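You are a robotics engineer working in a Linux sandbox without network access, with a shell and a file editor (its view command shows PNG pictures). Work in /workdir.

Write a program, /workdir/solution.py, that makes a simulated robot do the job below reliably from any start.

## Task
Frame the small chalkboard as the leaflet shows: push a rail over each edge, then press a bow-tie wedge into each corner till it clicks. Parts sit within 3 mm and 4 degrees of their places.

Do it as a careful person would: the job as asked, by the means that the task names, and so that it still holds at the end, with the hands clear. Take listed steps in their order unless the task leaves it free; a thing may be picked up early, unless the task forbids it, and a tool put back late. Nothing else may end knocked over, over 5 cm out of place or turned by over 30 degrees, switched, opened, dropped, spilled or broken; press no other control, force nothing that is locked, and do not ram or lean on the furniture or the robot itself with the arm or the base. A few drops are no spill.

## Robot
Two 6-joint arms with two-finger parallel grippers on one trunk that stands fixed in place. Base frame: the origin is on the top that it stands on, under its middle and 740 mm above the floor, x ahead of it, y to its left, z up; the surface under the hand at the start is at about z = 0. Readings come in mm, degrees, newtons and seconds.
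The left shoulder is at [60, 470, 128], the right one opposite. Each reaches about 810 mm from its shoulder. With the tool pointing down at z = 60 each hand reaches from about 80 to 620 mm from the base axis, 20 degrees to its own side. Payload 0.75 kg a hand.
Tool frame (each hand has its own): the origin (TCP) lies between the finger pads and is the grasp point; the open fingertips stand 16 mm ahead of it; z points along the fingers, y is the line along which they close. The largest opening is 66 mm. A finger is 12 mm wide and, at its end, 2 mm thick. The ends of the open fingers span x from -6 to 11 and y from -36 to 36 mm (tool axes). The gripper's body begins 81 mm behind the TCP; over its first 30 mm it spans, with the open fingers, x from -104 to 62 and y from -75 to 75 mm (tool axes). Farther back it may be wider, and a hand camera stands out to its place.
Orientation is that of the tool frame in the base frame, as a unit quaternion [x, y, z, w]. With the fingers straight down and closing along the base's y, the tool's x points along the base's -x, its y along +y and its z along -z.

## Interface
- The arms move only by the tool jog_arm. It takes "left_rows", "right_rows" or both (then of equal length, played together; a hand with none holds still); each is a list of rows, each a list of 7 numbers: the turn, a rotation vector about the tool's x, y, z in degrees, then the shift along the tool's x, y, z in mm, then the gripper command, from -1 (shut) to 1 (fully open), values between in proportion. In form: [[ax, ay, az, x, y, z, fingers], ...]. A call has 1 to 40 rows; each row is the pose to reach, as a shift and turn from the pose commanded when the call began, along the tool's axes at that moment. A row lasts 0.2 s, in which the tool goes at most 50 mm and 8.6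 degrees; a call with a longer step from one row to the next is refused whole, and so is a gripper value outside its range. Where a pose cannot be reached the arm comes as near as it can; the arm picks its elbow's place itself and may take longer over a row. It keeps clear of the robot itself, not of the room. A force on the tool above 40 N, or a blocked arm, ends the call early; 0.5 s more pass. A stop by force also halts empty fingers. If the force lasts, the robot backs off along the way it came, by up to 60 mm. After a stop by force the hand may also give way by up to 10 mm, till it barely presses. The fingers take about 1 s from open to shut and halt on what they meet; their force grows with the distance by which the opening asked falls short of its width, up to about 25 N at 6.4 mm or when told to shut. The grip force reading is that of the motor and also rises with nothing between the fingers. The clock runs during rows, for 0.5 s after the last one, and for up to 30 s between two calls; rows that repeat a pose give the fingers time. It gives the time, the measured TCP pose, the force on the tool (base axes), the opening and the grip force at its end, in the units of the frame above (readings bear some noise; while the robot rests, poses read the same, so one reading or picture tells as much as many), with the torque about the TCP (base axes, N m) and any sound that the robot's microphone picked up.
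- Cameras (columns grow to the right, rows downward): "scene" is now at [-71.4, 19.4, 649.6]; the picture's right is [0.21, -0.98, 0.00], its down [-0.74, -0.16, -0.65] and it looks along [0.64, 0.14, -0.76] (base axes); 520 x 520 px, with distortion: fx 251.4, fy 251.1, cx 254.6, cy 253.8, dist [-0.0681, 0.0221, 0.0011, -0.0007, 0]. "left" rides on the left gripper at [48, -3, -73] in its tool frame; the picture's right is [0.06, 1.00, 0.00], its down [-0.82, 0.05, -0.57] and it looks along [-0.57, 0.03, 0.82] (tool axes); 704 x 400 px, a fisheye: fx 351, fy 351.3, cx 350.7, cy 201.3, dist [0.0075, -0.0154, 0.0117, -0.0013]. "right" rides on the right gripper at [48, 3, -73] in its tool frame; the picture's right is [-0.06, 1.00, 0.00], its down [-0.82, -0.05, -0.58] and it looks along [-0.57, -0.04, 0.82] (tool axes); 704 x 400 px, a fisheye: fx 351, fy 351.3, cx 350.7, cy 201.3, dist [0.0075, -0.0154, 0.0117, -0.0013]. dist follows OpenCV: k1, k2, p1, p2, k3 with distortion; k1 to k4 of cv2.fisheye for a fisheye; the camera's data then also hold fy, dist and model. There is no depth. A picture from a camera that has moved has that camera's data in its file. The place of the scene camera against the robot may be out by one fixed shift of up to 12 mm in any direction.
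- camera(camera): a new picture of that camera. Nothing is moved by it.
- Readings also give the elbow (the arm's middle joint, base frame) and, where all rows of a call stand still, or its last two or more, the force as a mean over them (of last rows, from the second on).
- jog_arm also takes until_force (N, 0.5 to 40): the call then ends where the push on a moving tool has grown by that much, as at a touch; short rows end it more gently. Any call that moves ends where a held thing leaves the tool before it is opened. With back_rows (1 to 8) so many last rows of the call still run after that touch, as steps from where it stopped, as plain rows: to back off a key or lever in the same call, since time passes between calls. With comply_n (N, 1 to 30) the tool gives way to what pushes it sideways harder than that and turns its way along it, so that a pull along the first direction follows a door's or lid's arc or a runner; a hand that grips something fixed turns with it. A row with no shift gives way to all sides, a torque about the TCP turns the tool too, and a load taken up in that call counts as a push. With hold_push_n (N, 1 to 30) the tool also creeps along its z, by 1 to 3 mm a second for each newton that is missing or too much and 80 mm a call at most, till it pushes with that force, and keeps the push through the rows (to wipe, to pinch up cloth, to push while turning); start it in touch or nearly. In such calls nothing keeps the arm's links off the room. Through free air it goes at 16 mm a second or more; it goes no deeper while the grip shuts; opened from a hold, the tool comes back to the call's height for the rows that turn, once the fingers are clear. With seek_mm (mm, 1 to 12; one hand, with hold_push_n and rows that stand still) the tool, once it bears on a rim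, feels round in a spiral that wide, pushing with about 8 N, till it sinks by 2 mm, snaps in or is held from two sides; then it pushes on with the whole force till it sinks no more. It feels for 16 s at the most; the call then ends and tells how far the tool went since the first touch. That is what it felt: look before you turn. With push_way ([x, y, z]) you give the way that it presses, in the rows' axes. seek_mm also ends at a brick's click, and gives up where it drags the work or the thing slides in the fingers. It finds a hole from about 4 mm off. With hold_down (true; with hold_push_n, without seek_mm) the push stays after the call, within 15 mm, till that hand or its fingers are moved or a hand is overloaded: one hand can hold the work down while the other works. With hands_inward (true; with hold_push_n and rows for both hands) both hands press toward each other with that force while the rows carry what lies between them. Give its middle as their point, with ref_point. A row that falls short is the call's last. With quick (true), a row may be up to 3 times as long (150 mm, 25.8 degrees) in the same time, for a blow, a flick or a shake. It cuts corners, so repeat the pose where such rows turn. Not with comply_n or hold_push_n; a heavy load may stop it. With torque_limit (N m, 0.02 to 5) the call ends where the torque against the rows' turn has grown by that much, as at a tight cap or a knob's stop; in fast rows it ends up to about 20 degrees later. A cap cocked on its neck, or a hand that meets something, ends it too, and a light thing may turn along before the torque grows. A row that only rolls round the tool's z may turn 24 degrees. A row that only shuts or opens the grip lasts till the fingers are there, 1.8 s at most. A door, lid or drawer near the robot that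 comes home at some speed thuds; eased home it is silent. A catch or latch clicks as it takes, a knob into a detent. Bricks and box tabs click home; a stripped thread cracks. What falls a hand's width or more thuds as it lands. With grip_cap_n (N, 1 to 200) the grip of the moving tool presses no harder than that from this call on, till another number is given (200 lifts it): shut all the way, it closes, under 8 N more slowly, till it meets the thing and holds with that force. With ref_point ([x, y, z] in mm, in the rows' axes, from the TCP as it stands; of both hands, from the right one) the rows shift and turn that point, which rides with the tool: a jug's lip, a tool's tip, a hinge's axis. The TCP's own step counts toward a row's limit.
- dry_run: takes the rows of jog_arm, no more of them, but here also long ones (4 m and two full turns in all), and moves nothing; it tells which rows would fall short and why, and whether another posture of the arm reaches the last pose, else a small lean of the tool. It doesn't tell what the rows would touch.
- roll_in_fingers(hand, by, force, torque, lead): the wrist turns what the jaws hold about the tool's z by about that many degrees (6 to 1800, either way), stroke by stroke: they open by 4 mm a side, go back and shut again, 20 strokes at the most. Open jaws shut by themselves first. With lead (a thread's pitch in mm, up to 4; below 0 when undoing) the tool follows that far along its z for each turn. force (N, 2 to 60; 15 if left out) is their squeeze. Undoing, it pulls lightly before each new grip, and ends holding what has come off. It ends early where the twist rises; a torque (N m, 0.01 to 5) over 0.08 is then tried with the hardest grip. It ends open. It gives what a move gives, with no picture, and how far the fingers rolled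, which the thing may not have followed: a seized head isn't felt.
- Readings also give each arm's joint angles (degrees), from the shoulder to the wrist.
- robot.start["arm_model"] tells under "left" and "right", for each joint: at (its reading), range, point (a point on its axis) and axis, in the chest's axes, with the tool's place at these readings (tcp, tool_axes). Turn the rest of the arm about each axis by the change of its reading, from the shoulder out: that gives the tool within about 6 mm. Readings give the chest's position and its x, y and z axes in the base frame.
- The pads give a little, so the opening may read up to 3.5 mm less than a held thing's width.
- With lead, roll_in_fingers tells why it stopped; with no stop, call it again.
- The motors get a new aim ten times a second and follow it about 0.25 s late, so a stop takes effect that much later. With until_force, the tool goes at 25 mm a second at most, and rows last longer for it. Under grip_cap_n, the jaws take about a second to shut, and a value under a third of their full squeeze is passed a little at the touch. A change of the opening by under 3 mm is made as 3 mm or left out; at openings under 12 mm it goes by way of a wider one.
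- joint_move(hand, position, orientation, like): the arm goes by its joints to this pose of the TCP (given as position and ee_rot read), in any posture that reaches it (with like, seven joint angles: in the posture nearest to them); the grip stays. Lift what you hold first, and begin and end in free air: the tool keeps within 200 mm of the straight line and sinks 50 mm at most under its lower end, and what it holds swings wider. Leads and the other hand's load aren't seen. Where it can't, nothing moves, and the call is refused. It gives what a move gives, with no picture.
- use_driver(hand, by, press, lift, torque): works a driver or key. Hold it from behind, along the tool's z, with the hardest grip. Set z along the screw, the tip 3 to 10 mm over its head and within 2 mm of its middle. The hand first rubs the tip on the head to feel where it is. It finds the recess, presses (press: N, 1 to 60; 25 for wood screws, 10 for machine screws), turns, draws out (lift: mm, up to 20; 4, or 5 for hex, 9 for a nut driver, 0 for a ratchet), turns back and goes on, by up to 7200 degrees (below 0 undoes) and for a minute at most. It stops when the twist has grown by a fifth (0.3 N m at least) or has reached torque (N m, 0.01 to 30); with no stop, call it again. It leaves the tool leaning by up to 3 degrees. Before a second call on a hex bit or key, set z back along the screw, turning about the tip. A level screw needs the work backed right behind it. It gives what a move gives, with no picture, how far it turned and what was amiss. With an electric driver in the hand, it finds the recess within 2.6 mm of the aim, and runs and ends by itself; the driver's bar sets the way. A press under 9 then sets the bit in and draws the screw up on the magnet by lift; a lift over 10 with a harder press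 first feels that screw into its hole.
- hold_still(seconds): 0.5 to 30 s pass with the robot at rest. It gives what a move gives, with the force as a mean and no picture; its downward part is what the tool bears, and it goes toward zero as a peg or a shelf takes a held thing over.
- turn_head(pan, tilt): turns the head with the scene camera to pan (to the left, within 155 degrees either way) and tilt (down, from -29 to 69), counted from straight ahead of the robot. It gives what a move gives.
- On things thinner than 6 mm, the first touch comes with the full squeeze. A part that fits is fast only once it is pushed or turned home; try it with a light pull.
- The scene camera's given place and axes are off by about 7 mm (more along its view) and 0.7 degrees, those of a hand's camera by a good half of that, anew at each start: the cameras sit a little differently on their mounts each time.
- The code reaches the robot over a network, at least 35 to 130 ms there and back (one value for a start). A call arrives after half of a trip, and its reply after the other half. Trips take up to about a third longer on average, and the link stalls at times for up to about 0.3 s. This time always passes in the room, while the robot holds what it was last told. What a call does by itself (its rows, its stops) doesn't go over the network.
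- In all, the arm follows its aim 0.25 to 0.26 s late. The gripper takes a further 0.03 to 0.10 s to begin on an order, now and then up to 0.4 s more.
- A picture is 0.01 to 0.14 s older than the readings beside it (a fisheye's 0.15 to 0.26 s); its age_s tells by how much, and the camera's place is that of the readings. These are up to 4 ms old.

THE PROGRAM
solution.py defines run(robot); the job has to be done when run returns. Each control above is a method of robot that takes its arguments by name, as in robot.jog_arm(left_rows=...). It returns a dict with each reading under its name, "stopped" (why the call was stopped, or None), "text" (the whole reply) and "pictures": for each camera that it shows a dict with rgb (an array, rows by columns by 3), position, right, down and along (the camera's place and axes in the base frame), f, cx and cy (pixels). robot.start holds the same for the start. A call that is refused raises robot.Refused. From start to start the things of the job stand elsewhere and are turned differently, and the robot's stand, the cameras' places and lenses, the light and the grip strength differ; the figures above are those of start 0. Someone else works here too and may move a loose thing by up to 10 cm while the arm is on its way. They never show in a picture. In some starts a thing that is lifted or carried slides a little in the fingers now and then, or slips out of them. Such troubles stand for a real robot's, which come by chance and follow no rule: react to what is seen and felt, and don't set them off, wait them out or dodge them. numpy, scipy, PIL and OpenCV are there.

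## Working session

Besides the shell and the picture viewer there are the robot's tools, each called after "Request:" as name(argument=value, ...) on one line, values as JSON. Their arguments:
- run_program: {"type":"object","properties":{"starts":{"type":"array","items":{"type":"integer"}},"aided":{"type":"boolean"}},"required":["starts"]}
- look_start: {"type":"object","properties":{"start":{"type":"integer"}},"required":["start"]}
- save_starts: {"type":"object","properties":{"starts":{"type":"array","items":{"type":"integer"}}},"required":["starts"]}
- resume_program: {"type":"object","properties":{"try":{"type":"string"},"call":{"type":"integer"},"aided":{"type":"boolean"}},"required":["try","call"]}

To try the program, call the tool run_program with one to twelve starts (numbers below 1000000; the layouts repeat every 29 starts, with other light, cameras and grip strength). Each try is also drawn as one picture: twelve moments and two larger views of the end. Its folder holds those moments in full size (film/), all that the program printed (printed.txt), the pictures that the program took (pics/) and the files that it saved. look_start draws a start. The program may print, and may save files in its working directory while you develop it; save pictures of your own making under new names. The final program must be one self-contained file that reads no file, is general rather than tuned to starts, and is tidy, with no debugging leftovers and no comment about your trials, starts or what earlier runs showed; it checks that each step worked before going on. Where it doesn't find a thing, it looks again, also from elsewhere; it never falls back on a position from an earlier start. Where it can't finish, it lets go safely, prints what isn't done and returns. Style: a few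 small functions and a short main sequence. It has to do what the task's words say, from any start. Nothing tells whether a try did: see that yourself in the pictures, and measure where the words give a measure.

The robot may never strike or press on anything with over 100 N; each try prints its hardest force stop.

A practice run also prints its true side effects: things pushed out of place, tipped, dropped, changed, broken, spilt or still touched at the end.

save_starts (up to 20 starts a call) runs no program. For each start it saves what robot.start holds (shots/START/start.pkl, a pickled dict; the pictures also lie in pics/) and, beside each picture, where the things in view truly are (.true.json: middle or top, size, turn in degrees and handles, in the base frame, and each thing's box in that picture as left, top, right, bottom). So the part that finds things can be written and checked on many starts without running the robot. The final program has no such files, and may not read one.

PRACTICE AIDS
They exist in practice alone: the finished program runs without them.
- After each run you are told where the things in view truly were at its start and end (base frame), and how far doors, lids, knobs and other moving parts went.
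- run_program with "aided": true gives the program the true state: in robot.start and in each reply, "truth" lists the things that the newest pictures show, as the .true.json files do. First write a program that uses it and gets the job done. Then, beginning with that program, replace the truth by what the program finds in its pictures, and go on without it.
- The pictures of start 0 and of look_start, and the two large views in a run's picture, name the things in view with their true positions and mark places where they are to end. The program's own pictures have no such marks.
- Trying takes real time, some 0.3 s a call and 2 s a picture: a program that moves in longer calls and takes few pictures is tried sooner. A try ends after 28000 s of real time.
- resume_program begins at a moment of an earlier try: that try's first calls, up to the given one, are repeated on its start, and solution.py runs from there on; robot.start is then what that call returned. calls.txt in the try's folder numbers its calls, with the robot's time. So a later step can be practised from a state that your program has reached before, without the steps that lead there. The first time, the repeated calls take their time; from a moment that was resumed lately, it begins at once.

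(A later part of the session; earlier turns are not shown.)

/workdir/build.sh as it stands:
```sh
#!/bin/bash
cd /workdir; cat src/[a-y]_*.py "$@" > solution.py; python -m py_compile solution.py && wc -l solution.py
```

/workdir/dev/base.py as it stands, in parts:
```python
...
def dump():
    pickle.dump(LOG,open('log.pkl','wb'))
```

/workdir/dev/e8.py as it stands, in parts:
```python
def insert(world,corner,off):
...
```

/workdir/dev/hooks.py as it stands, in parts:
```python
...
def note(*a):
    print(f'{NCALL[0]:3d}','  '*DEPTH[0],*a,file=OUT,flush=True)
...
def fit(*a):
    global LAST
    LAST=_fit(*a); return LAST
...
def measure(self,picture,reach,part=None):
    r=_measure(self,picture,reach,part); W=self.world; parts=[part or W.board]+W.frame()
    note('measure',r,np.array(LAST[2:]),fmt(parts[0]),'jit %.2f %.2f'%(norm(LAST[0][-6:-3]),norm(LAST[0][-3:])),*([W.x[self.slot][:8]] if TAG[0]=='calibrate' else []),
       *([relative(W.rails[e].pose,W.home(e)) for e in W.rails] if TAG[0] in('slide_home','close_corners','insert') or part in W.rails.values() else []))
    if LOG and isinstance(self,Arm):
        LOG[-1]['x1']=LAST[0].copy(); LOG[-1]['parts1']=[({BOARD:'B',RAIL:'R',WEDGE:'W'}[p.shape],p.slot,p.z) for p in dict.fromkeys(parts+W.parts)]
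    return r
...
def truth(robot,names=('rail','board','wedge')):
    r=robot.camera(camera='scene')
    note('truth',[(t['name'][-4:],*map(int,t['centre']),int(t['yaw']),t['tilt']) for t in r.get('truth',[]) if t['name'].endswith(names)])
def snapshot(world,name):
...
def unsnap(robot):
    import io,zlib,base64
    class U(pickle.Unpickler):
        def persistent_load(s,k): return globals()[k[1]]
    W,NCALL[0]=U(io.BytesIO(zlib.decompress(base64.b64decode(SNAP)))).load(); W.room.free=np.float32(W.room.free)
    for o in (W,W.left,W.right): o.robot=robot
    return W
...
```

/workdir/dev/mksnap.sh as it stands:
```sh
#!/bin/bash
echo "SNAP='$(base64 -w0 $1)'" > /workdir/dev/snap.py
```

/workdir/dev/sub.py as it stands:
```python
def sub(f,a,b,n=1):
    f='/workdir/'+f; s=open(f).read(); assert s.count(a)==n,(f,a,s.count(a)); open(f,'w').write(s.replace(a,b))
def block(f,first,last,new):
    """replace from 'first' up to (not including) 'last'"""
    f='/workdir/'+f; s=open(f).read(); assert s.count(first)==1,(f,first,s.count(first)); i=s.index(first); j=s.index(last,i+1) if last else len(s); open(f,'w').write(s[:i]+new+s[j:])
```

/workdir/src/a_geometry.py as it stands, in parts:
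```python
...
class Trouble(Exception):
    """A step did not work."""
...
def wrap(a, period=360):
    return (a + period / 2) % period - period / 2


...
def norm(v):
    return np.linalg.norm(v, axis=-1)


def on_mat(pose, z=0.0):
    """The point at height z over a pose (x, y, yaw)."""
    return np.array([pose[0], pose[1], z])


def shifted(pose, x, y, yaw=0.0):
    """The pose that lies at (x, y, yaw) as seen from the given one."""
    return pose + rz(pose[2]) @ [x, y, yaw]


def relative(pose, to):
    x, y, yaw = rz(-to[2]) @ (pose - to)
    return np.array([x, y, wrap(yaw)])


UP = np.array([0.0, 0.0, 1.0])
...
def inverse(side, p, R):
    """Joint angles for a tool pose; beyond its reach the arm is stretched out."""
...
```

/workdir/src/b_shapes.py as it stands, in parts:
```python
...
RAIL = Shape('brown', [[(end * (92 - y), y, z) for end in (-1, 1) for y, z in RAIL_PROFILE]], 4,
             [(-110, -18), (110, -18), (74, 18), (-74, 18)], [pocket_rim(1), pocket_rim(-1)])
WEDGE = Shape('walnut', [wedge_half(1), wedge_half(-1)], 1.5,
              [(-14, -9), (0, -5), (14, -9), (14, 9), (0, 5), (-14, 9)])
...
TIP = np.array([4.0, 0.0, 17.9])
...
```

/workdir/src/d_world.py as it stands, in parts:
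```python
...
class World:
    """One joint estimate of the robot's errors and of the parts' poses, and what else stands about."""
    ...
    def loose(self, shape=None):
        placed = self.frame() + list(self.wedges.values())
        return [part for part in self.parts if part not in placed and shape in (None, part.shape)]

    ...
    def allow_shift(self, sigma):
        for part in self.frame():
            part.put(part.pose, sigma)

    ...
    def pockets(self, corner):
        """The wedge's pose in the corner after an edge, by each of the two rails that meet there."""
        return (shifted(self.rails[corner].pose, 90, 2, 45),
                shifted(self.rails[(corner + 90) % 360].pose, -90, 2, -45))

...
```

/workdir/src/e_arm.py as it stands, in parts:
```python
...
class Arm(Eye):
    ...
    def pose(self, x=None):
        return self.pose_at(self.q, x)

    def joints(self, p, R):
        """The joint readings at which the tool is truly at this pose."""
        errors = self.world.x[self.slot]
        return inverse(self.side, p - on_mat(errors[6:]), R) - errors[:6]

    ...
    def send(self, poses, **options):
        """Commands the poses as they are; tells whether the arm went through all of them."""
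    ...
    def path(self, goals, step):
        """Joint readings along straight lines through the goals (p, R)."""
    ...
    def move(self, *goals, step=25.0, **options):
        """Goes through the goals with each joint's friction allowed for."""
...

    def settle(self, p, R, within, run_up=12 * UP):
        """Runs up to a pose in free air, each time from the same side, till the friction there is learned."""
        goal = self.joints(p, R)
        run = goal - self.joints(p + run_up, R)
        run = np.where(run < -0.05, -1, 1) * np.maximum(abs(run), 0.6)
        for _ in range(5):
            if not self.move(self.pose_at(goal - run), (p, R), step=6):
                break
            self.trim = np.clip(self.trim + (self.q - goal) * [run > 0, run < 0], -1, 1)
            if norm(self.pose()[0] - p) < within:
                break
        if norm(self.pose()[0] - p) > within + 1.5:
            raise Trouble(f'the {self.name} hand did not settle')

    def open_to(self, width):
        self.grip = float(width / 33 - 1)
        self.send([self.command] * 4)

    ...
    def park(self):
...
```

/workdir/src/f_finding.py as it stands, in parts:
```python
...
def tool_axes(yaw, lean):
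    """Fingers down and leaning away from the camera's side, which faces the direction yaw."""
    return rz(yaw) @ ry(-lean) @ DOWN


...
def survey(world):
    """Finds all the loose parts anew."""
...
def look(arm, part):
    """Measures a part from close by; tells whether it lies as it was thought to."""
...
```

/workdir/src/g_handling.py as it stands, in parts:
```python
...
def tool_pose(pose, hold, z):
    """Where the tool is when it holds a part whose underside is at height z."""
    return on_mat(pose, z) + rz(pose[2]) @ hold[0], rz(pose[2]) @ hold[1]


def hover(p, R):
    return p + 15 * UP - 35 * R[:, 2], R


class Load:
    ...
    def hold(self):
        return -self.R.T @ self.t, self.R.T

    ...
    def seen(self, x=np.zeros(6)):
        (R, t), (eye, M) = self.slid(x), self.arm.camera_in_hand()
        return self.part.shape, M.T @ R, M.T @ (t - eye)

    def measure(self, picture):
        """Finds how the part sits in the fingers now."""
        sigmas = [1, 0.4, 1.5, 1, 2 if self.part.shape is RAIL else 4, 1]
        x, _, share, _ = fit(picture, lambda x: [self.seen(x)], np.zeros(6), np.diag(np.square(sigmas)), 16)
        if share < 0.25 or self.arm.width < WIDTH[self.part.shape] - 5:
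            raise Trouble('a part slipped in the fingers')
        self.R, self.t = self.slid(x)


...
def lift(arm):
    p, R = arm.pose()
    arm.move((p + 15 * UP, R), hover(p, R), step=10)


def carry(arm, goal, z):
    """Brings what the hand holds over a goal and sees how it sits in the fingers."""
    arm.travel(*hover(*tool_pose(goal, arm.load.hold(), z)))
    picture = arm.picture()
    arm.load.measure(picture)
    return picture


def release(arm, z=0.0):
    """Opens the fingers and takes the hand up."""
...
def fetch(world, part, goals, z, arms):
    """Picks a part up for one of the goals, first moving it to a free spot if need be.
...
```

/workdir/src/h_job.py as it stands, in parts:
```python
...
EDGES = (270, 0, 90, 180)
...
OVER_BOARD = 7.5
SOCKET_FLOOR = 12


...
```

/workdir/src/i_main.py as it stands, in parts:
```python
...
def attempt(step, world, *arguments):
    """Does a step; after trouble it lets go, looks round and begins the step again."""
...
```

View /workdir/dev/m1.png

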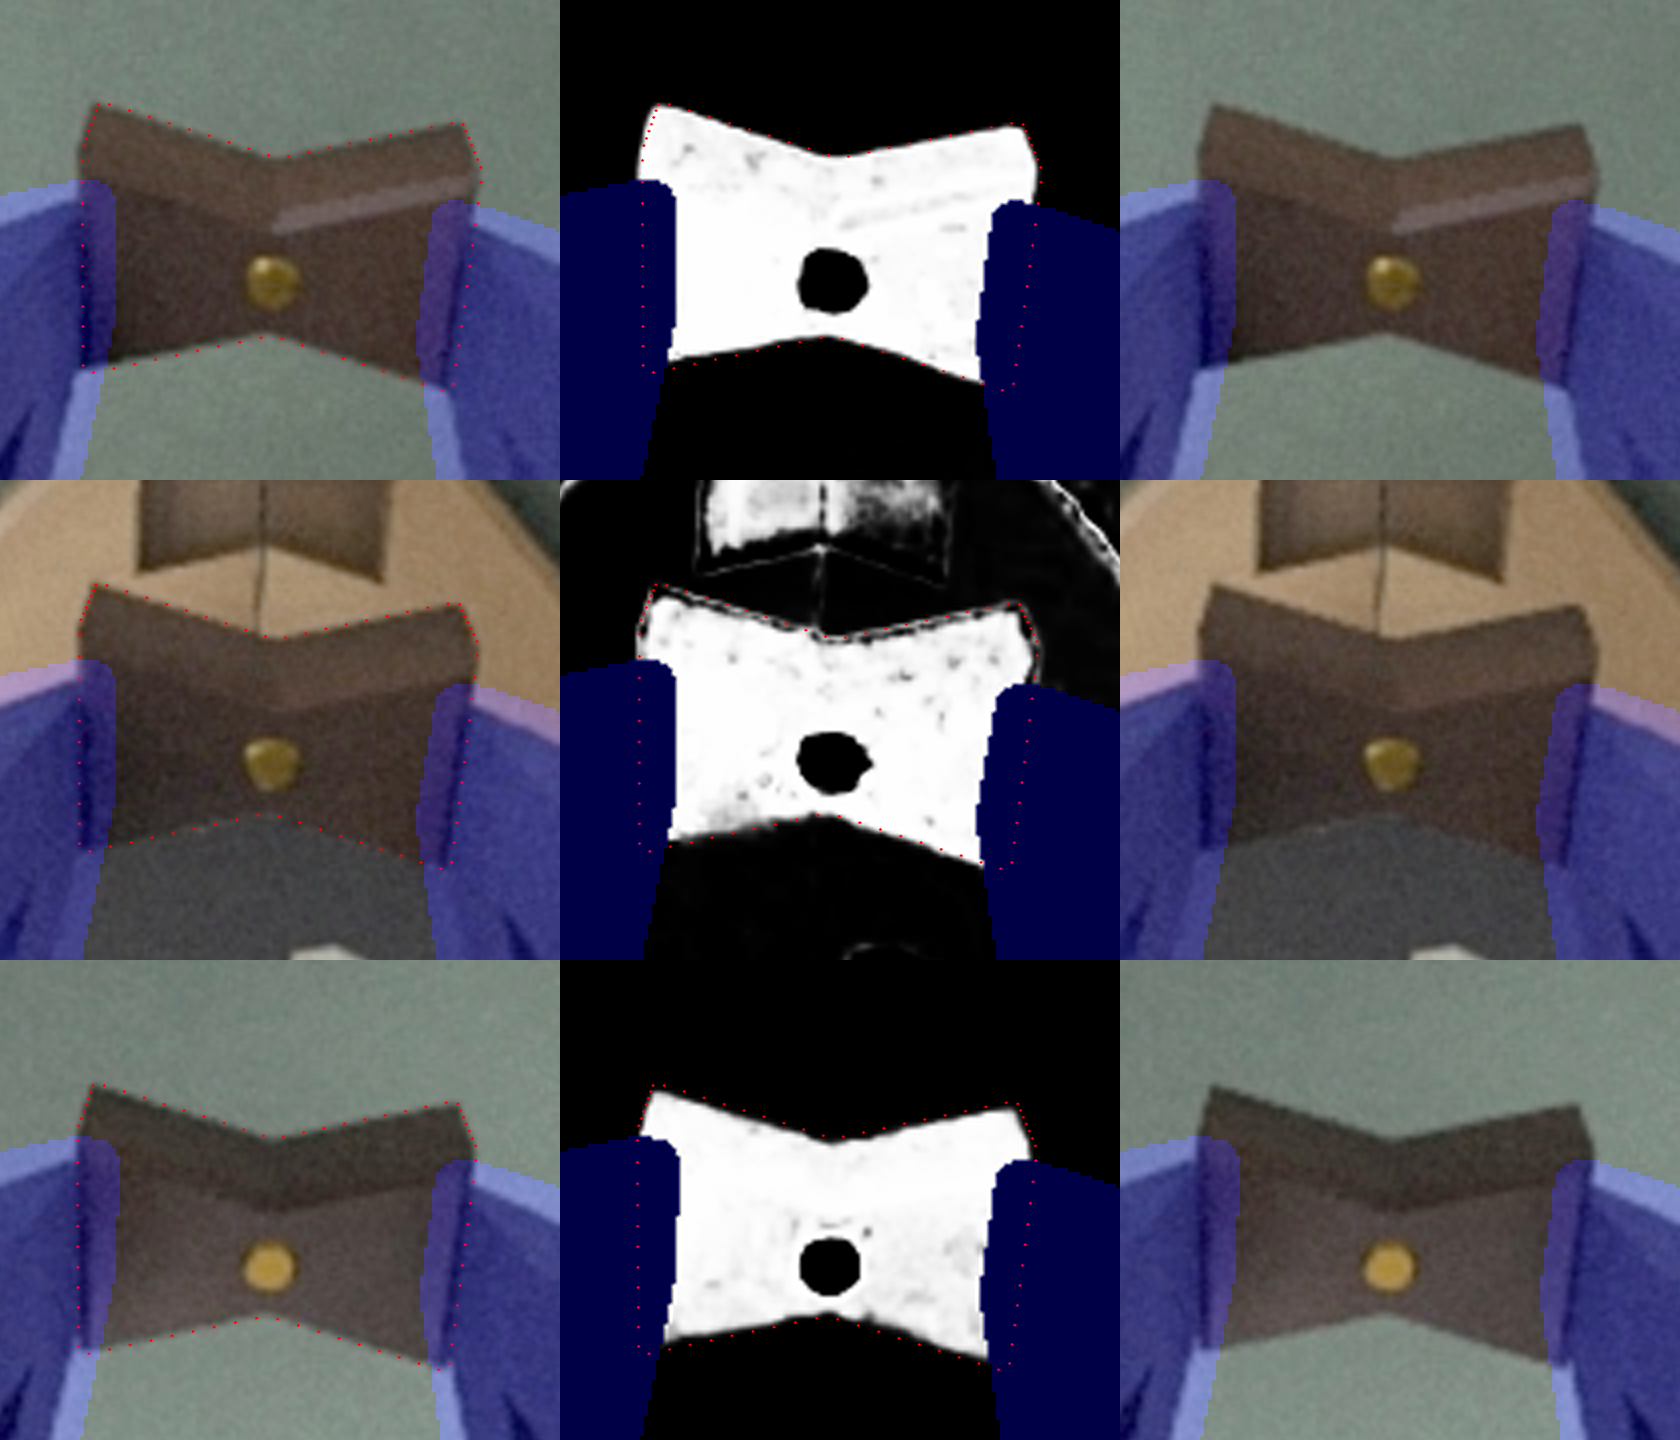

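```bash
cd /workdir; grep -n "SNAP\|close_corners" -A3 runs/014_start0/trace.txt | cut -c1-250 | head -30; python - <<'EOF'
import sys; sys.path.insert(0,'dev')
from sub import *
block('src/e_arm.py','    def settle(','    def open_to(','''    def settle(self, p, R, within):
        """Comes down to a pose in free air in ever smaller steps, learning the friction on the way."""
        for height in (9, 5, 2.5, 1, 0, 0, 0, 0):
            start, goal = self.q, self.joints(p + height * UP, R)
            if not self.move((p + height * UP, R), step=max(1, norm(self.pose()[0] - p) / 8)):
                break
            self.trim += 0.3 * np.clip(self.q - goal, -0.5, 0.5) * [goal > start + 0.12, goal < start - 0.12]
            if height < 3 and norm((self.pose()[0] - p)[:2]) < within:
                return
        if norm(self.pose()[0] - p) > 4:
            raise Trouble(f'the {self.name} hand did not settle')

''')
sub('src/g_handling.py',"""        sigmas = [1, 0.4, 1.5, 1, 2 if self.part.shape is RAIL else 4, 1]
        x, _, share, _ = fit(picture, lambda x: [self.seen(x)], np.zeros(6), np.diag(np.square(sigmas)), 16)
""","""        leeway = np.diag(np.square([0.8, 0.5, 1.5, 1, 1.5, 1]))
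        x, _, share, _ = fit(picture, lambda x: [self.seen(x)], np.zeros(6), leeway, 16)
""")
sub('src/h_job.py','SOCKET_FLOOR = 12\n','RAIL_TOP, SOCKET_FLOOR, WEDGE_TOP = 22, 13, 27\n')
open('src/h_job.py','a').write('''def insert(arm, corner):
    """Sets the wedge in the hand into a socket, as deep as the fingers can follow."""
    world, load = arm.world, arm.load

    def goal():
        return shifted(world.socket(corner), 0, 0, flip)

    flip = 180 * (abs(wrap(load.goal[2] - world.socket(corner)[2])) > 90)
    for _ in range(4):
        arm.measure(carry(arm, goal(), RAIL_TOP), 6)
        arm.settle(*tool_pose(goal(), load.hold(), RAIL_TOP + 2), within=0.6)
        arm.move(tool_pose(goal(), load.hold(), RAIL_TOP - 6), step=1)
        if load.height() < RAIL_TOP - 3:
            return release(arm, SOCKET_FLOOR + 1)
        world.allow_shift(0.7)
        lift(arm)
    raise Trouble('a wedge does not go into its socket')


def press(arm, wedge):
    """Presses a wedge with the shut fingers, harder and harder till it clicks."""
    R = arm.pose()[1]
    p = on_mat(wedge.pose, WEDGE_TOP) - R @ TIP
    arm.open_to(0)
    arm.settle(p + 6 * UP, R, within=1)
    for depth in (4, 7, 10, 13, 16):
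        went = arm.move((p - depth * UP, R), step=1.5)
        clicked = 'snap' in arm.reply['text']
        if clicked or not went:
            break
    arm.move((p + 15 * UP, R), hover(p, R), step=5)
    arm.world.allow_shift(1)
    if not clicked:
        raise Trouble('a wedge did not click')


def fit_wedge(world, corner):
    survey(world)
    socket = world.socket(corner)
    wedge = min(world.loose(WEDGE), key=lambda part: norm(part.pose[:2] - [330, 330]))
    arm, goal = fetch(world, wedge, [socket, socket + [0, 0, 180]], RAIL_TOP - 6, [world.left])
    arm.load.goal = goal
    insert(arm, corner)
    look(arm, wedge)
    press(arm, wedge)
    wedge.z, world.wedges[corner] = SOCKET_FLOOR, wedge


''')
sub('dev/hooks.py',"if TAG[0] in('slide_home','close_corners','insert') or part in W.rails.values() else []))","if TAG[0] in('slide_home','close_corners','insert') or part in W.rails.values() else []))\n    if len(W.rails)==4: note('   gaps',*[relative(*W.pockets(c)) for c in EDGES])")
EOF
cat > dev/e10.py <<'EOF'
def main(robot):
    world=unsnap(robot)
    for A in (world.left,world.right): A.trim*=0
    for c in (90,180,270,0):
        attempt(fit_wedge,world,c); truth(robot)
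        snapshot(world,f'w{c}')
    world.left.park()
EOF
dev/mksnap.sh runs/014_start0/rails.snap; ./build.sh dev/hooks.py dev/snap.py dev/e10.py
```

```text
321:324  SNAP rails
322:324  close_corners 
323-327    measure True [0.95 0.  ] B[363.73 127.44   0.54] jit 0.17 0.07 [-1.71  0.38 -0.06] [ 1.26  0.76 -0.65] [-0.12 -0.05  0.19] [ 0.03 -1.06  0.04]
324-330    measure True [0.87 0.  ] B[363.76 127.45   0.54] jit 0.14 0.10 [-1.93  0.07 -0.09] [ 1.62  0.88 -0.57] [ 0.02 -0.06  0.23] [-0.06 -1.14  0.1 ]
325-330    slide_home  0
--
356:357    !! close_corners Trouble('a rail did not go over its edge')
357-357  let_go right
358-357  let_go left
359:358  close_corners 
360-361    measure True [0.95 0.  ] B[364.52 128.3    0.46] jit 0.14 0.05 [-0.51 -1.06 -0.08] [-1.77  1.47  0.15] [-0.9  -0.32  0.66] [ 0.81 -0.88  0.22]
361-364    measure True [0.88 0.  ] B[364.54 128.31   0.46] jit 0.09 0.08 [-0.69 -1.38 -0.18] [-1.48  1.66  0.13] [-0.77 -0.44  0.77] [ 0.8  -0.91  0.29]
362-364    slide_home  90
--
551:558    !! close_corners Trouble('the corners of the frame do not close')
552-558  let_go right
553-558  let_go left
554:559  close_corners 
555-562    measure True [0.96 0.  ] B[362.64 128.94   1.04] jit 0.15 0.07 [-0.34  0.1  -0.13] [-0.17 -0.44 -0.17] [-0.61 -0.58 -0.1 ] [ 0.01  0.18 -0.03]
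556-565    measure True [0.91 0.  ] B[362.64 128.94   1.04] jit 0.08 0.05 [-0.43  0.15 -0.1 ] [-0.05 -0.31 -0.23] [-0.56 -0.68 -0.07] [-0.17  0.16 -0.03]
557-566  truth [('rail', 357, 219, 11, -180, 0), ('rail', 358, 35, 11, 0, 0), ('rail', 266, 127, 11, -90, 0), ('rail', 451, 128, 11, 90, 0), ('edge', 491, 461, 7, 8, 0), ('edge', 444, 324, 7, 124, 0), ('edge', 229, -227, 7, -60, 0), ('edge', 399, -24
--
560:569  SNAP closed
1246 solution.py
```

Request:
resume_program(try="014_start0", call=324, aided=true)

```text
start 0: the program crashed; ended at 731 s after 138 calls; force stops 0; side effects: none; picture: runs/017_start0/film.png
truly, at the start (base frame, mm): grooved frame rail middle [298.0, 423.0, 11.0], turned 96.0 degrees; grooved frame rail middle [296.0, -28.0, 11.0], turned 172.0 degrees; grooved frame rail middle [292.0, -134.0, 11.0], turned 3.0 degrees; grooved frame rail middle [245.0, 272.0, 11.0], turned -3.0 degrees; bow-tie wedge middle [491.0, 461.0, 7.0], turned 8.0 degrees; bow-tie wedge middle [444.0, 324.0, 7.0], turned 124.0 degrees; bow-tie wedge middle [229.0, -227.0, 7.0], turned -60.0 degrees; bow-tie wedge middle [399.0, -242.0, 7.0], turned -50.0 degrees; small lettered chalkboard middle [360.0, 125.0, 8.0], turned -90.0 degrees; frame leaflet middle [605.0, 202.0, 133.0], turned -93.0 degrees; pumpkin rib middle [300.0, -349.0, 67.0], turned 90.0 degrees; pumpkin rib middle [365.0, -349.0, 67.0], turned 90.0 degrees; pumpkin rib middle [430.0, -349.0, 67.0], turned 90.0 degrees; lantern roof middle [285.0, 672.0, 34.0], turned -88.0 degrees
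truly, at the end (base frame, mm): grooved frame rail middle [359.0, 218.0, 11.0], turned 180.0 degrees; grooved frame rail middle [360.0, 34.0, 11.0], turned -1.0 degrees; grooved frame rail middle [266.0, 127.0, 11.0], turned -90.0 degrees; grooved frame rail middle [451.0, 126.0, 11.0], turned 90.0 degrees; bow-tie wedge middle [507.0, 440.0, 9.0], turned 24.0 degrees; bow-tie wedge middle [448.0, 215.0, 26.0], turned 97.0 degrees; bow-tie wedge middle [229.0, -227.0, 7.0], turned -60.0 degrees; bow-tie wedge middle [399.0, -242.0, 7.0], turned -50.0 degrees; pumpkin rib middle [300.0, -349.0, 67.0], turned 90.0 degrees; pumpkin rib middle [365.0, -349.0, 67.0], turned 90.0 degrees; pumpkin rib middle [430.0, -349.0, 67.0], turned 90.0 degrees; slotted oak stand middle [365.0, -535.0, 64.0], turned -90.0 degrees; lantern roof middle [285.0, 672.0, 34.0], turned -88.0 degrees; pumpkin leaflet middle [619.0, -535.0, 133.0], turned -90.0 degrees
cpu 17.836093584 calls 462 pics 12
Traceback (most recent call last):
  File "solution.py", line 1237, in run
    try: (globals().get('main') or _run)(Spy(robot))
         ~~~~~~~~~~~~~~~~~~~~~~~~~~~~~~~^^^^^^^^^^^^
  File "solution.py", line 1244, in main
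    attempt(fit_wedge,world,c); truth(robot)
    ~~~~~~~^^^^^^^^^^^^^^^^^^^
  File "solution.py", line 1129, in attempt
    return step(world, *arguments)
  File "solution.py", line 1168, in g
    try: r=f(*a,**k)
           ~^^^^^^^^
  File "solution.py", line 1103, in fit_wedge
    arm, goal = fetch(world, wedge, [socket, socket + [0, 0, 180]], RAIL_TOP - 6, [world.left])
                ~~~~~^^^^^^^^^^^^^^^^^^^^^^^^^^^^^^^^^^^^^^^^^^^^^^^^^^^^^^^^^^^^^^^^^^^^^^^^^^
  File "solution.py", line 1168, in g
    try: r=f(*a,**k)
           ~^^^^^^^^
  File "solution.py", line 969, in fetch
    if not go_over(arm, part, hold):
           ~~~~~~~^^^^^^^^^^^^^^^^^
  File "solution.py", line 913, in go_over
    return look(arm, part)
  File "solution.py", line 1168, in g
    try: r=f(*a,**k)
           ~^^^^^^^^
  File "solution.py", line 784, in look
    raise Trouble('a part is not where it was')
<run_path>.Trouble: a part is not where it was
```

```bash
cd /workdir; cut -c1-220 runs/017_start0/trace.txt
```

```text
324  fit_wedge  90
324    survey 
327     -> B[363.77 127.45   0.54] R[271.71 128.61 -89.59] R[365.85  37.52   0.1 ] R[455.71 127.71  90.83] R[ 362.68  220.09 -179.46] W[ 234. -232.  168.] W[ 405. -247.    0.] W[498. 464.  60.] W[447. 323. 168.] 0.6s
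327    fetch  W[447. 323. 168.] ([452.55 218.31 135.68] [452.55 218.31 315.68]) 16 (left)
327      easiest <28> W[447. 323. 168.] 16
329       -> (left [ 0.   4.  23.9]y90l0s0 [452.55 218.31 135.68]) 0.0s
331      look left W[447. 323. 168.]
332        measure True [0.97 0.83] W[447.1  326.41 169.55] jit 0.44 0.14
332           gaps [-0.5  -2.06  0.41] [ 2.13  0.14 -0.66] [-0.69  1.08  0.04] [0.92 0.79 0.21]
332       -> True 0.2s
332      grasp left W[447.1  326.41 169.55] [ 0.   4.  23.9]y90l0s0
333        . move True z 53.9 miss [1.63 0.72 4.24] [-0.24 -0.81 -0.21] F [-1.7  0.6  1.1]
334        . move True z 49.9 miss [ 1.09 -0.18  4.59] [-0.36 -0.46  0.46] F [ 1.4 -0.3  3.8]
335        . move True z 47.4 miss [ 0.94 -0.1   3.92] [-0.03 -0.49 -0.24] F [ 0.3 -0.5  1.7]
336        . move True z 23.9 miss [ 1.09 -0.83  2.5 ] [-0.2  -0.37 -0.15] F [0.8 0.5 3. ]
339      load [0.96 0.88] [ 0.35  0.69  0.29  0.1  -0.9   0.09] w 27.0
339    insert left 90
339      carry left [452.71 218.45 135.61] 22
341        load [0.94 0.94] [ 0.04  0.09 -0.12  0.04 -0.78 -0.13] w 27.0
341      measure True [0.85 0.  ] B[363.47 127.3    0.54] jit 0.09 0.05 [-1.85  0.54  0.06] [ 1.4   1.81 -0.16] [-0.15 -0.15  0.12] [-0.4  -0.87  0.07]
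341         gaps [-0.41 -0.69  0.22] [ 1.97  0.44 -0.28] [-0.49  1.12  0.04] [0.81 0.75 0.01]
342      . move True z 58.1 miss [-0.4  -0.12  1.84] [-0.02 -0.26  0.21] F [ 1.7 -1.1  2.2]
343      . move True z 54.1 miss [-0.03 -0.66 -0.01] [-0.11 -0.08 -0.1 ] F [-2.   0.1  0.7]
344      . move True z 51.6 miss [-0.57  0.12  0.27] [0.16 0.17 0.02] F [-0.2  0.5  1.4]
345      . move True z 41.1 miss [ 1.14 -0.4   4.17] [-0.03 -0.2  -0.06] F [ 1.  -2.1 10.4]
346      . move True z 95.2 miss [ 2.75 -0.19  8.77] [-0.77 -1.06  0.07] F [ 1.  -1.4 -2.6]
346      carry left [452.8  218.55 135.63] 22
348        load [0.92 0.88] [-0.01  0.07 -0.03  0.01 -0.7  -0.11] w 27.0
348      measure True [0.84 0.  ] B[363.47 127.28   0.54] jit 0.08 0.04 [-1.85  0.61  0.03] [ 1.36  1.45 -0.14] [ 0.16 -0.46 -0.05] [-0.55 -0.74  0.  ]
348         gaps [-0.63 -0.37  0.17] [ 1.45  0.07 -0.09] [-0.41  0.42 -0.05] [ 0.81  0.77 -0.03]
349        # stopped in row 8 (left hand): the held thing left the tool; the commanded pose is now the measured one ['stopped in row 8 (left hand): the held thing left the tool; the commanded pose is now the measured one
349      . move False z 58.0 miss [ 1.18 -0.36  1.31] [-0.01 -0.03 -0.08] F [ 1.1 -0.5  2.6]
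349      !! insert Trouble('the left hand did not settle')
349    !! fit_wedge Trouble('the left hand did not settle')
349  let_go right
349  let_go left
351  fit_wedge  90
351    survey 
359     -> B[363.47 127.28   0.54] R[272.07 128.28 -89.44] R[365.67  36.75   0.4 ] R[455.92 128.31  90.49] R[ 363.15  220.03 -179.46] W[ 234. -232.  168.] W[ 405. -247.    0.] W[498. 464.  60.] W[ -24. -202.  108.] 1.3s
359    fetch  W[498. 464.  60.] ([453.16 218.58 135.51] [453.16 218.58 315.51]) 16 (left)
359      easiest <28> W[498. 464.  60.] 16
361       -> (left [ 0.   4.  23.9]y90l0s0 [453.16 218.58 135.51]) 0.0s
363      look left W[498. 464.  60.]
364        measure True [0.77 0.64] W[493.72 463.5   53.26] jit 0.07 0.05
364           gaps [-0.64 -0.37  0.15] [ 1.43  0.09 -0.07] [-0.41  0.41  0.07] [ 0.5   0.49 -0.14]
364       -> True 0.2s
364      grasp left W[493.72 463.5   53.26] [ 0.   4.  23.9]y90l0s0
365        . move True z 53.9 miss [ 1.12 -1.    1.  ] [-0.57 -0.38 -0.15] F [-0.6  0.2  2. ]
366        . move True z 49.9 miss [ 0.72 -2.06  1.79] [-0.53 -0.26 -0.12] F [ 0.9 -0.7  2.7]
367        . move True z 47.4 miss [-0.26 -1.94  1.61] [-0.62 -0.23 -0.09] F [ 1.3 -0.2  3. ]
368        . move True z 45.9 miss [-0.07 -1.81  0.81] [-0.58 -0.12 -0.07] F [-0.5  0.3  2.3]
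369        . move True z 44.9 miss [-0.48 -0.9   0.39] [-0.07 -0.01 -0.06] F [-1.2  0.3  1.6]
370        . move True z 44.9 miss [-0.6  -0.8  -1.52] [-0.    0.21 -0.05] F [-1.6  0.6  2. ]
371        . move True z 44.9 miss [ 1.93 -0.21  9.3 ] [-0.1  -1.33 -0.1 ] F [ 6.2 -0.4 -1.8]
372        . move True z 44.9 miss [-0.01  0.23 -0.33] [ 0.04 -0.04  0.31] F [-4.5  0.   0.5]
373        . move True z 23.9 miss [0.1  0.73 0.39] [ 0.05 -0.02  0.04] F [1.6 0.8 2.8]
376      load [0.98 0.94] [ 0.08 -0.44 -0.09 -0.16 -1.06 -0.3 ] w 27.0
376    insert left 90
376      carry left [453.5  218.56 135.44] 22
379        load [0.71 0.59] [ 0.04 -0.03 -0.    0.02 -0.38 -0.02] w 27.0
379      measure True [0.81 0.  ] B[363.8  127.25   0.53] jit 0.06 0.04 [-1.71  0.56  0.03] [ 1.34  1.34 -0.19] [ 0.18 -0.46 -0.06] [-0.57 -0.95 -0.17]
379         gaps [-0.57 -0.48  0.22] [ 1.3  -0.08 -0.13] [-0.36  0.36  0.11] [ 0.31  0.38 -0.2 ]
380      . move True z 56.3 miss [ 1.22 -0.05  2.94] [-0.25 -0.66  0.37] F [ 1.  -0.8  9.1]
381      . move True z 52.3 miss [ 1.21 -0.25  6.82] [-0.15 -0.61  0.22] F [-0.1  0.7 13.3]
382      . move True z 49.8 miss [ 1.77 -0.82  8.96] [-0.46 -0.76  0.23] F [-1.4  1.1 16.6]
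383      . move True z 48.3 miss [ 1.99 -1.48  9.76] [-0.51 -0.92 -0.02] F [-1.6  1.4 17. ]
384      . move True z 47.3 miss [ 1.58 -2.14  8.92] [-0.91 -1.12  0.13] F [-0.7  0.4 20.3]
385      . move True z 47.3 miss [ 1.43 -2.15  8.77] [-0.6  -0.98 -0.35] F [-2.8 -0.2 14.2]
386      . move True z 47.3 miss [ 1.3  -1.94  8.54] [-0.45 -1.03 -0.35] F [-0.7 -1.5 18.3]
387      . move True z 47.3 miss [ 1.11 -1.86  8.36] [-0.49 -0.91  0.27] F [ 1.2 -3.4 20.6]
387      !! insert Trouble('the left hand did not settle')
387    !! fit_wedge Trouble('the left hand did not settle')
387  let_go right
387  let_go left
390    set_down left [493.72 463.5   53.26]
391      . move True z 58.3 miss [ -3.4    0.03 -10.55] [-0.45  1.6  -0.04] F [ 1.7 -0.6  2.5]
392      . move True z 54.3 miss [ 0.19 -0.37  5.14] [ 0.1  -0.57 -0.31] F [ 7.3  0.7 -2. ]
393      . move True z 51.8 miss [-2.92 -0.46 -8.77] [0.13 1.01 0.15] F [1.6 0.6 2.2]
394      . move True z 50.3 miss [ 2.65 -1.9   7.11] [-0.62 -1.08  0.09] F [ 1.2 -0.6 -3.5]
395      . move True z 49.3 miss [-2.07  1.98 -7.01] [-0.12  0.92  0.05] F [ 0.9 -0.1  2.1]
396      . move True z 49.3 miss [1.99 0.99 4.85] [ 0.1  -0.69 -0.15] F [ 0.2 -0.4 -4.6]
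397      . move True z 49.3 miss [-2.85 -0.64 -5.9 ] [-0.15  0.82 -0.21] F [0.9 0.2 2. ]
398      . move True z 49.3 miss [ 1.62 -0.76  3.77] [-0.03 -0.29 -0.16] F [-0.1 -0.4 -3.7]
398      !! set_down Trouble('the left hand did not settle')
400  fit_wedge  90
400    survey 
406     -> B[363.8  127.25   0.53] R[272.35 128.12 -89.45] R[365.97  36.61   0.34] R[456.26 128.28  90.46] R[ 363.52  220.21 -179.64] W[ 234. -232.  168.] W[ 405. -247.    0.] W[516. 446.  24.] W[498. 437.  36.] 1.1s
406    fetch  W[498. 437.  36.] ([453.53 218.51 135.41] [453.53 218.51 315.41]) 16 (left)
406      detours  W[498. 437.  36.] ([453.53 218.51 135.41] [453.53 218.51 315.41]) 16
406       -> <2100> 1.4s
406      easiest <2128> W[498. 437.  36.] 16
408       -> (left [-0.   -1.35 25.19]y-90l10s0 [453.53 218.51 135.41]) 0.0s
410      look left W[498. 437.  36.]
411        measure False [0.25 0.  ] W[498. 437.  36.] jit 0.15 0.10
411           gaps [-0.57 -0.48  0.22] [ 1.3  -0.08 -0.13] [-0.36  0.36  0.11] [ 0.31  0.38 -0.2 ]
411        measure False [0.27 0.  ] W[496.5 440.    6. ] jit 0.16 0.10
411           gaps [-0.57 -0.48  0.22] [ 1.3  -0.08 -0.13] [-0.36  0.36  0.11] [ 0.31  0.38 -0.2 ]
411        measure False [0.21 0.05] W[486.55 438.95   6.  ] jit 0.16 0.10
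411           gaps [-0.57 -0.48  0.22] [ 1.3  -0.08 -0.13] [-0.36  0.36  0.11] [ 0.31  0.38 -0.2 ]
411        measure False [0.52 0.38] W[506.45 441.05   6.  ] jit 0.14 0.08
411           gaps [-0.57 -0.48  0.22] [ 1.3  -0.08 -0.13] [-0.36  0.36  0.11] [ 0.31  0.38 -0.2 ]
411        !! look Trouble('a part is not where it was')
411      !! fetch Trouble('a part is not where it was')
411    !! fit_wedge Trouble('a part is not where it was')
411  let_go right
411  let_go left
413  fit_wedge  90
413    survey 
419     -> B[363.8  127.25   0.53] R[272.35 128.12 -89.45] R[365.97  36.61   0.34] R[456.26 128.28  90.46] R[ 363.52  220.21 -179.64] W[ 234. -232.  168.] W[ 405. -247.    0.] W[516. 446.  24.] W[498. 437.  36.] 1.1s
419    fetch  W[498. 437.  36.] ([453.53 218.51 135.41] [453.53 218.51 315.41]) 16 (left)
419      detours  W[498. 437.  36.] ([453.53 218.51 135.41] [453.53 218.51 315.41]) 16
419       -> <2100> 1.5s
419      easiest <2128> W[498. 437.  36.] 16
421       -> (left [-0.   -1.35 25.19]y-90l10s0 [453.53 218.51 135.41]) 0.0s
423      look left W[498. 437.  36.]
424        measure False [0.09 0.  ] W[498. 437.  36.] jit 0.09 0.06
424           gaps [-0.57 -0.48  0.22] [ 1.3  -0.08 -0.13] [-0.36  0.36  0.11] [ 0.31  0.38 -0.2 ]
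424        measure False [0.11 0.  ] W[496.5 440.    6. ] jit 0.09 0.06
424           gaps [-0.57 -0.48  0.22] [ 1.3  -0.08 -0.13] [-0.36  0.36  0.11] [ 0.31  0.38 -0.2 ]
424        measure False [0.11 0.05] W[486.55 438.95   6.  ] jit 0.09 0.05
424           gaps [-0.57 -0.48  0.22] [ 1.3  -0.08 -0.13] [-0.36  0.36  0.11] [ 0.31  0.38 -0.2 ]
424        measure True [0.45 0.56] W[509.09 443.34  29.22] jit 0.09 0.05
424           gaps [-0.58 -0.49  0.2 ] [ 1.29 -0.07 -0.12] [-0.36  0.35  0.17] [ 0.13  0.22 -0.26]
424       -> False 0.8s
424      easiest <28> W[509.09 443.34  29.22] 16
426       -> (left [-0.   -1.35 25.19]y-90l10s0 [453.53 218.51 135.41]) 0.0s
428      look left W[509.09 443.34  29.22]
429        measure True [0.52 0.5 ] W[509.22 443.38  28.45] jit 0.08 0.02
429           gaps [-0.58 -0.49  0.2 ] [ 1.28 -0.07 -0.12] [-0.36  0.35  0.18] [ 0.12  0.2  -0.26]
429       -> True 0.2s
429      grasp left W[509.22 443.38  28.45] [-0.   -1.35 25.19]y-90l10s0
430        . move True z 55.2 miss [-0.64 -2.4  -3.95] [-0.7   0.64  0.22] F [1.4 0.6 2.8]
431        . move True z 51.2 miss [-0.21 -0.25  3.5 ] [ 0.07 -0.19 -0.25] F [ 6.2 -0.7 -1.2]
432        . move True z 48.7 miss [-0.24 -2.21 -4.3 ] [-0.49  0.4  -0.09] F [1.  0.2 2.3]
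433        . move True z 47.2 miss [ 0.12 -0.48  0.08] [-0.36 -0.05  0.1 ] F [ 6.6  0.1 -1.8]
434        . move True z 25.2 miss [-1.01  1.35 -2.62] [ 0.38  0.22 -0.49] F [0.2 0.2 1.3]
434        !! grasp Trouble('the fingers met something beside a part')
434      !! fetch Trouble('the fingers met something beside a part')
434    !! fit_wedge Trouble('the fingers met something beside a part')
434  let_go right
434  let_go left
436  fit_wedge  90
436    survey 
442     -> B[363.72 127.19   0.53] R[272.22 128.03 -89.45] R[365.85  36.54   0.35] R[456.16 128.23  90.47] R[ 363.41  220.26 -179.71] W[ 234. -232.  168.] W[ 405. -247.    0.] W[516. 446.  24.] W[498. 437.  36.] 1.0s
442    fetch  W[498. 437.  36.] ([453.42 218.46 135.38] [453.42 218.46 315.38]) 16 (left)
442      detours  W[498. 437.  36.] ([453.42 218.46 135.38] [453.42 218.46 315.38]) 16
442       -> <2100> 1.4s
442      easiest <2128> W[498. 437.  36.] 16
444       -> (left [-0.   -1.35 25.19]y-90l10s0 [453.42 218.46 135.38]) 0.0s
446      look left W[498. 437.  36.]
447        measure False [0.25 0.  ] W[498. 437.  36.] jit 0.13 0.08
447           gaps [-0.58 -0.49  0.2 ] [ 1.28 -0.07 -0.12] [-0.36  0.35  0.18] [ 0.12  0.2  -0.26]
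447        measure False [0.26 0.  ] W[496.5 440.    6. ] jit 0.13 0.08
447           gaps [-0.58 -0.49  0.2 ] [ 1.28 -0.07 -0.12] [-0.36  0.35  0.18] [ 0.12  0.2  -0.26]
447        measure False [0.26 0.05] W[486.55 438.95   6.  ] jit 0.15 0.09
447           gaps [-0.58 -0.49  0.2 ] [ 1.28 -0.07 -0.12] [-0.36  0.35  0.18] [ 0.12  0.2  -0.26]
447        measure False [0.7  0.38] W[506.45 441.05   6.  ] jit 0.15 0.09
447           gaps [-0.58 -0.49  0.2 ] [ 1.28 -0.07 -0.12] [-0.36  0.35  0.18] [ 0.12  0.2  -0.26]
447        !! look Trouble('a part is not where it was')
447      !! fetch Trouble('a part is not where it was')
447    !! fit_wedge Trouble('a part is not where it was')
447  let_go right
447  let_go left
449  fit_wedge  90
449    survey 
455     -> B[363.72 127.19   0.53] R[272.22 128.03 -89.45] R[365.85  36.54   0.35] R[456.16 128.23  90.47] R[ 363.41  220.26 -179.71] W[ 234. -232.  168.] W[ 405. -247.    0.] W[516. 446.  24.] W[498. 437.  36.] 1.1s
455    fetch  W[498. 437.  36.] ([453.42 218.46 135.38] [453.42 218.46 315.38]) 16 (left)
455      detours  W[498. 437.  36.] ([453.42 218.46 135.38] [453.42 218.46 315.38]) 16
455       -> <2100> 1.5s
455      easiest <2128> W[498. 437.  36.] 16
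457       -> (left [-0.   -1.35 25.19]y-90l10s0 [453.42 218.46 135.38]) 0.0s
459      look left W[498. 437.  36.]
460        measure False [0.08 0.05] W[498. 437.  36.] jit 0.09 0.06
460           gaps [-0.58 -0.49  0.2 ] [ 1.28 -0.07 -0.12] [-0.36  0.35  0.18] [ 0.12  0.2  -0.26]
460        measure False [0.1 0. ] W[496.5 440.    6. ] jit 0.09 0.06
460           gaps [-0.58 -0.49  0.2 ] [ 1.28 -0.07 -0.12] [-0.36  0.35  0.18] [ 0.12  0.2  -0.26]
460        measure False [0.11 0.05] W[486.55 438.95   6.  ] jit 0.09 0.05
460           gaps [-0.58 -0.49  0.2 ] [ 1.28 -0.07 -0.12] [-0.36  0.35  0.18] [ 0.12  0.2  -0.26]
460        measure False [0.45 0.38] W[506.45 441.05   6.  ] jit 0.09 0.05
460           gaps [-0.58 -0.49  0.2 ] [ 1.28 -0.07 -0.12] [-0.36  0.35  0.18] [ 0.12  0.2  -0.26]
460        !! look Trouble('a part is not where it was')
460      !! fetch Trouble('a part is not where it was')
460    !! fit_wedge Trouble('a part is not where it was')
460  let_go right
460  let_go left
```

```bash
cd /workdir; cat > dev/e9.py <<'EOF'
def main(robot):
    world=World(robot); A=world.left; world.right.park(); rng=np.random.default_rng(1); D=[]
    def go(p,R,n,kind):
        p0,R0=A.command; c0=inverse(1,p0,R0)
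        A.send([(p0+(p-p0)*k/n,R if n>1 else R) for k in range(1,n+1)]+[(p,R)])
        c=inverse(1,*A.command); D.append((kind,A.reply['time_s'],c-c0,A.q-c,A.q,A.force))
    for k in range(26):
        p=np.array([rng.uniform(230,450),rng.uniform(20,330),rng.uniform(90,110)]); R=tool_axes(rng.uniform(-150,60),0)
        go(p,R,1,'travel')
        go(p-30*UP,R,4,'down')
        go(p,R,4,'up')
        go(p-25*UP,R,12,'down')
        go(p-20*UP,R,5,'up5')
        go(p-5*UP,R,12,'up')
    pickle.dump(D,open('d.pkl','wb'))
EOF
./build.sh dev/hooks.py dev/e9.py
```

```text
1253 solution.py
```

Request:
run_program(starts=[0,1,2])

```text
start 0: the program ran to its end; ended at 372 s after 157 calls; force stops 0; side effects: none; picture: runs/018_start0/film.png
truly, at the start (base frame, mm): grooved frame rail middle [298.0, 423.0, 11.0], turned 96.0 degrees; grooved frame rail middle [296.0, -28.0, 11.0], turned 172.0 degrees; grooved frame rail middle [292.0, -134.0, 11.0], turned 3.0 degrees; grooved frame rail middle [245.0, 272.0, 11.0], turned -3.0 degrees; bow-tie wedge middle [491.0, 461.0, 7.0], turned 8.0 degrees; bow-tie wedge middle [444.0, 324.0, 7.0], turned 124.0 degrees; bow-tie wedge middle [229.0, -227.0, 7.0], turned -60.0 degrees; bow-tie wedge middle [399.0, -242.0, 7.0], turned -50.0 degrees; small lettered chalkboard middle [360.0, 125.0, 8.0], turned -90.0 degrees; frame leaflet middle [605.0, 202.0, 133.0], turned -93.0 degrees; pumpkin rib middle [300.0, -349.0, 67.0], turned 90.0 degrees; pumpkin rib middle [365.0, -349.0, 67.0], turned 90.0 degrees; pumpkin rib middle [430.0, -349.0, 67.0], turned 90.0 degrees; lantern roof middle [285.0, 672.0, 34.0], turned -88.0 degrees
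truly, at the end (base frame, mm): grooved frame rail middle [298.0, 423.0, 11.0], turned 96.0 degrees; grooved frame rail middle [296.0, -28.0, 11.0], turned 172.0 degrees; grooved frame rail middle [292.0, -134.0, 11.0], turned 3.0 degrees; grooved frame rail middle [245.0, 272.0, 11.0], turned -3.0 degrees; bow-tie wedge middle [491.0, 461.0, 7.0], turned 8.0 degrees; bow-tie wedge middle [444.0, 324.0, 7.0], turned 124.0 degrees; bow-tie wedge middle [229.0, -227.0, 7.0], turned -60.0 degrees; bow-tie wedge middle [399.0, -242.0, 7.0], turned -50.0 degrees; small lettered chalkboard middle [360.0, 125.0, 8.0], turned -90.0 degrees; pumpkin rib middle [300.0, -349.0, 67.0], turned 90.0 degrees; frame leaflet middle [605.0, 202.0, 133.0], turned -93.0 degrees; pumpkin rib middle [365.0, -349.0, 67.0], turned 90.0 degrees; pumpkin rib middle [430.0, -349.0, 67.0], turned 90.0 degrees; slotted oak stand middle [365.0, -535.0, 64.0], turned -90.0 degrees; pumpkin leaflet middle [619.0, -535.0, 133.0], turned -90.0 degrees
cpu 0.906842979 calls 157 pics 0

start 1: the program ran to its end; ended at 359 s after 157 calls; force stops 0; side effects: none; picture: runs/018_start1/film.png
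truly, at the start (base frame, mm): grooved frame rail middle [368.0, 389.0, 11.0], turned 2.0 degrees; grooved frame rail middle [349.0, -31.0, 11.0], turned 23.0 degrees; grooved frame rail middle [522.0, -236.0, 11.0], turned -177.0 degrees; grooved frame rail middle [314.0, 313.0, 11.0], turned -170.0 degrees; bow-tie wedge middle [388.0, 475.0, 7.0], turned 108.0 degrees; bow-tie wedge middle [588.0, 485.0, 7.0], turned 20.0 degrees; bow-tie wedge middle [183.0, -221.0, 7.0], turned 93.0 degrees; bow-tie wedge middle [370.0, -202.0, 7.0], turned -111.0 degrees; small lettered chalkboard middle [360.0, 125.0, 8.0], turned -90.0 degrees; frame leaflet middle [609.0, 154.0, 133.0], turned -91.0 degrees; pumpkin rib middle [365.0, -349.0, 67.0], turned 90.0 degrees; pumpkin rib middle [300.0, -349.0, 67.0], turned 90.0 degrees; pumpkin rib middle [430.0, -349.0, 67.0], turned 90.0 degrees
truly, at the end (base frame, mm): grooved frame rail middle [368.0, 389.0, 11.0], turned 2.0 degrees; grooved frame rail middle [349.0, -31.0, 11.0], turned 23.0 degrees; grooved frame rail middle [522.0, -236.0, 11.0], turned -177.0 degrees; grooved frame rail middle [314.0, 313.0, 11.0], turned -170.0 degrees; bow-tie wedge middle [388.0, 475.0, 7.0], turned 108.0 degrees; bow-tie wedge middle [588.0, 485.0, 7.0], turned 20.0 degrees; bow-tie wedge middle [183.0, -221.0, 7.0], turned 93.0 degrees; bow-tie wedge middle [370.0, -202.0, 7.0], turned -111.0 degrees; small lettered chalkboard middle [360.0, 125.0, 8.0], turned -90.0 degrees; pumpkin rib middle [300.0, -349.0, 67.0], turned 90.0 degrees; frame leaflet middle [609.0, 154.0, 133.0], turned -91.0 degrees; pumpkin rib middle [365.0, -349.0, 67.0], turned 90.0 degrees; pumpkin rib middle [430.0, -349.0, 67.0], turned 90.0 degrees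; slotted oak stand middle [365.0, -535.0, 64.0], turned -90.0 degrees; pumpkin leaflet middle [619.0, -535.0, 133.0], turned -90.0 degrees
cpu 0.97766581 calls 157 pics 0

start 2: the program ran to its end; ended at 365 s after 157 calls; force stops 0; side effects: none; picture: runs/018_start2/film.png
truly, at the start (base frame, mm): grooved frame rail middle [286.0, 368.0, 11.0], turned 180.0 degrees; grooved frame rail middle [194.0, -61.0, 11.0], turned -3.0 degrees; grooved frame rail middle [208.0, -151.0, 11.0], turned 1.0 degrees; grooved frame rail middle [260.0, 310.0, 11.0], turned 180.0 degrees; bow-tie wedge middle [358.0, 429.0, 7.0], turned -5.0 degrees; bow-tie wedge middle [222.0, 251.0, 7.0], turned -136.0 degrees; bow-tie wedge middle [270.0, -272.0, 7.0], turned -18.0 degrees; bow-tie wedge middle [381.0, -248.0, 7.0], turned 147.0 degrees; pumpkin leaflet middle [519.0, -535.0, 133.0], turned -90.0 degrees; pumpkin rib middle [330.0, -349.0, 67.0], turned 90.0 degrees; pumpkin rib middle [265.0, -349.0, 67.0], turned 90.0 degrees; slotted oak stand middle [265.0, -535.0, 64.0], turned -90.0 degrees; pumpkin rib middle [200.0, -349.0, 67.0], turned 90.0 degrees; small lettered chalkboard middle [260.0, 125.0, 8.0], turned -90.0 degrees; frame leaflet middle [498.0, 75.0, 133.0], turned -95.0 degrees
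truly, at the end (base frame, mm): grooved frame rail middle [286.0, 368.0, 11.0], turned 180.0 degrees; grooved frame rail middle [194.0, -61.0, 11.0], turned -3.0 degrees; grooved frame rail middle [208.0, -151.0, 11.0], turned 1.0 degrees; grooved frame rail middle [260.0, 310.0, 11.0], turned 180.0 degrees; bow-tie wedge middle [358.0, 429.0, 7.0], turned -5.0 degrees; bow-tie wedge middle [222.0, 251.0, 7.0], turned -136.0 degrees; bow-tie wedge middle [270.0, -272.0, 7.0], turned -18.0 degrees; bow-tie wedge middle [381.0, -248.0, 7.0], turned 147.0 degrees; small lettered chalkboard middle [260.0, 125.0, 8.0], turned -90.0 degrees; frame leaflet middle [517.0, 73.0, 133.0], turned -98.0 degrees; pumpkin rib middle [265.0, -349.0, 67.0], turned 90.0 degrees; pumpkin rib middle [200.0, -349.0, 67.0], turned 90.0 degrees; pumpkin rib middle [330.0, -349.0, 67.0], turned 90.0 degrees; slotted oak stand middle [265.0, -535.0, 64.0], turned -90.0 degrees; pumpkin leaflet middle [519.0, -535.0, 133.0], turned -90.0 degrees
cpu 0.94131716 calls 157 pics 0
```

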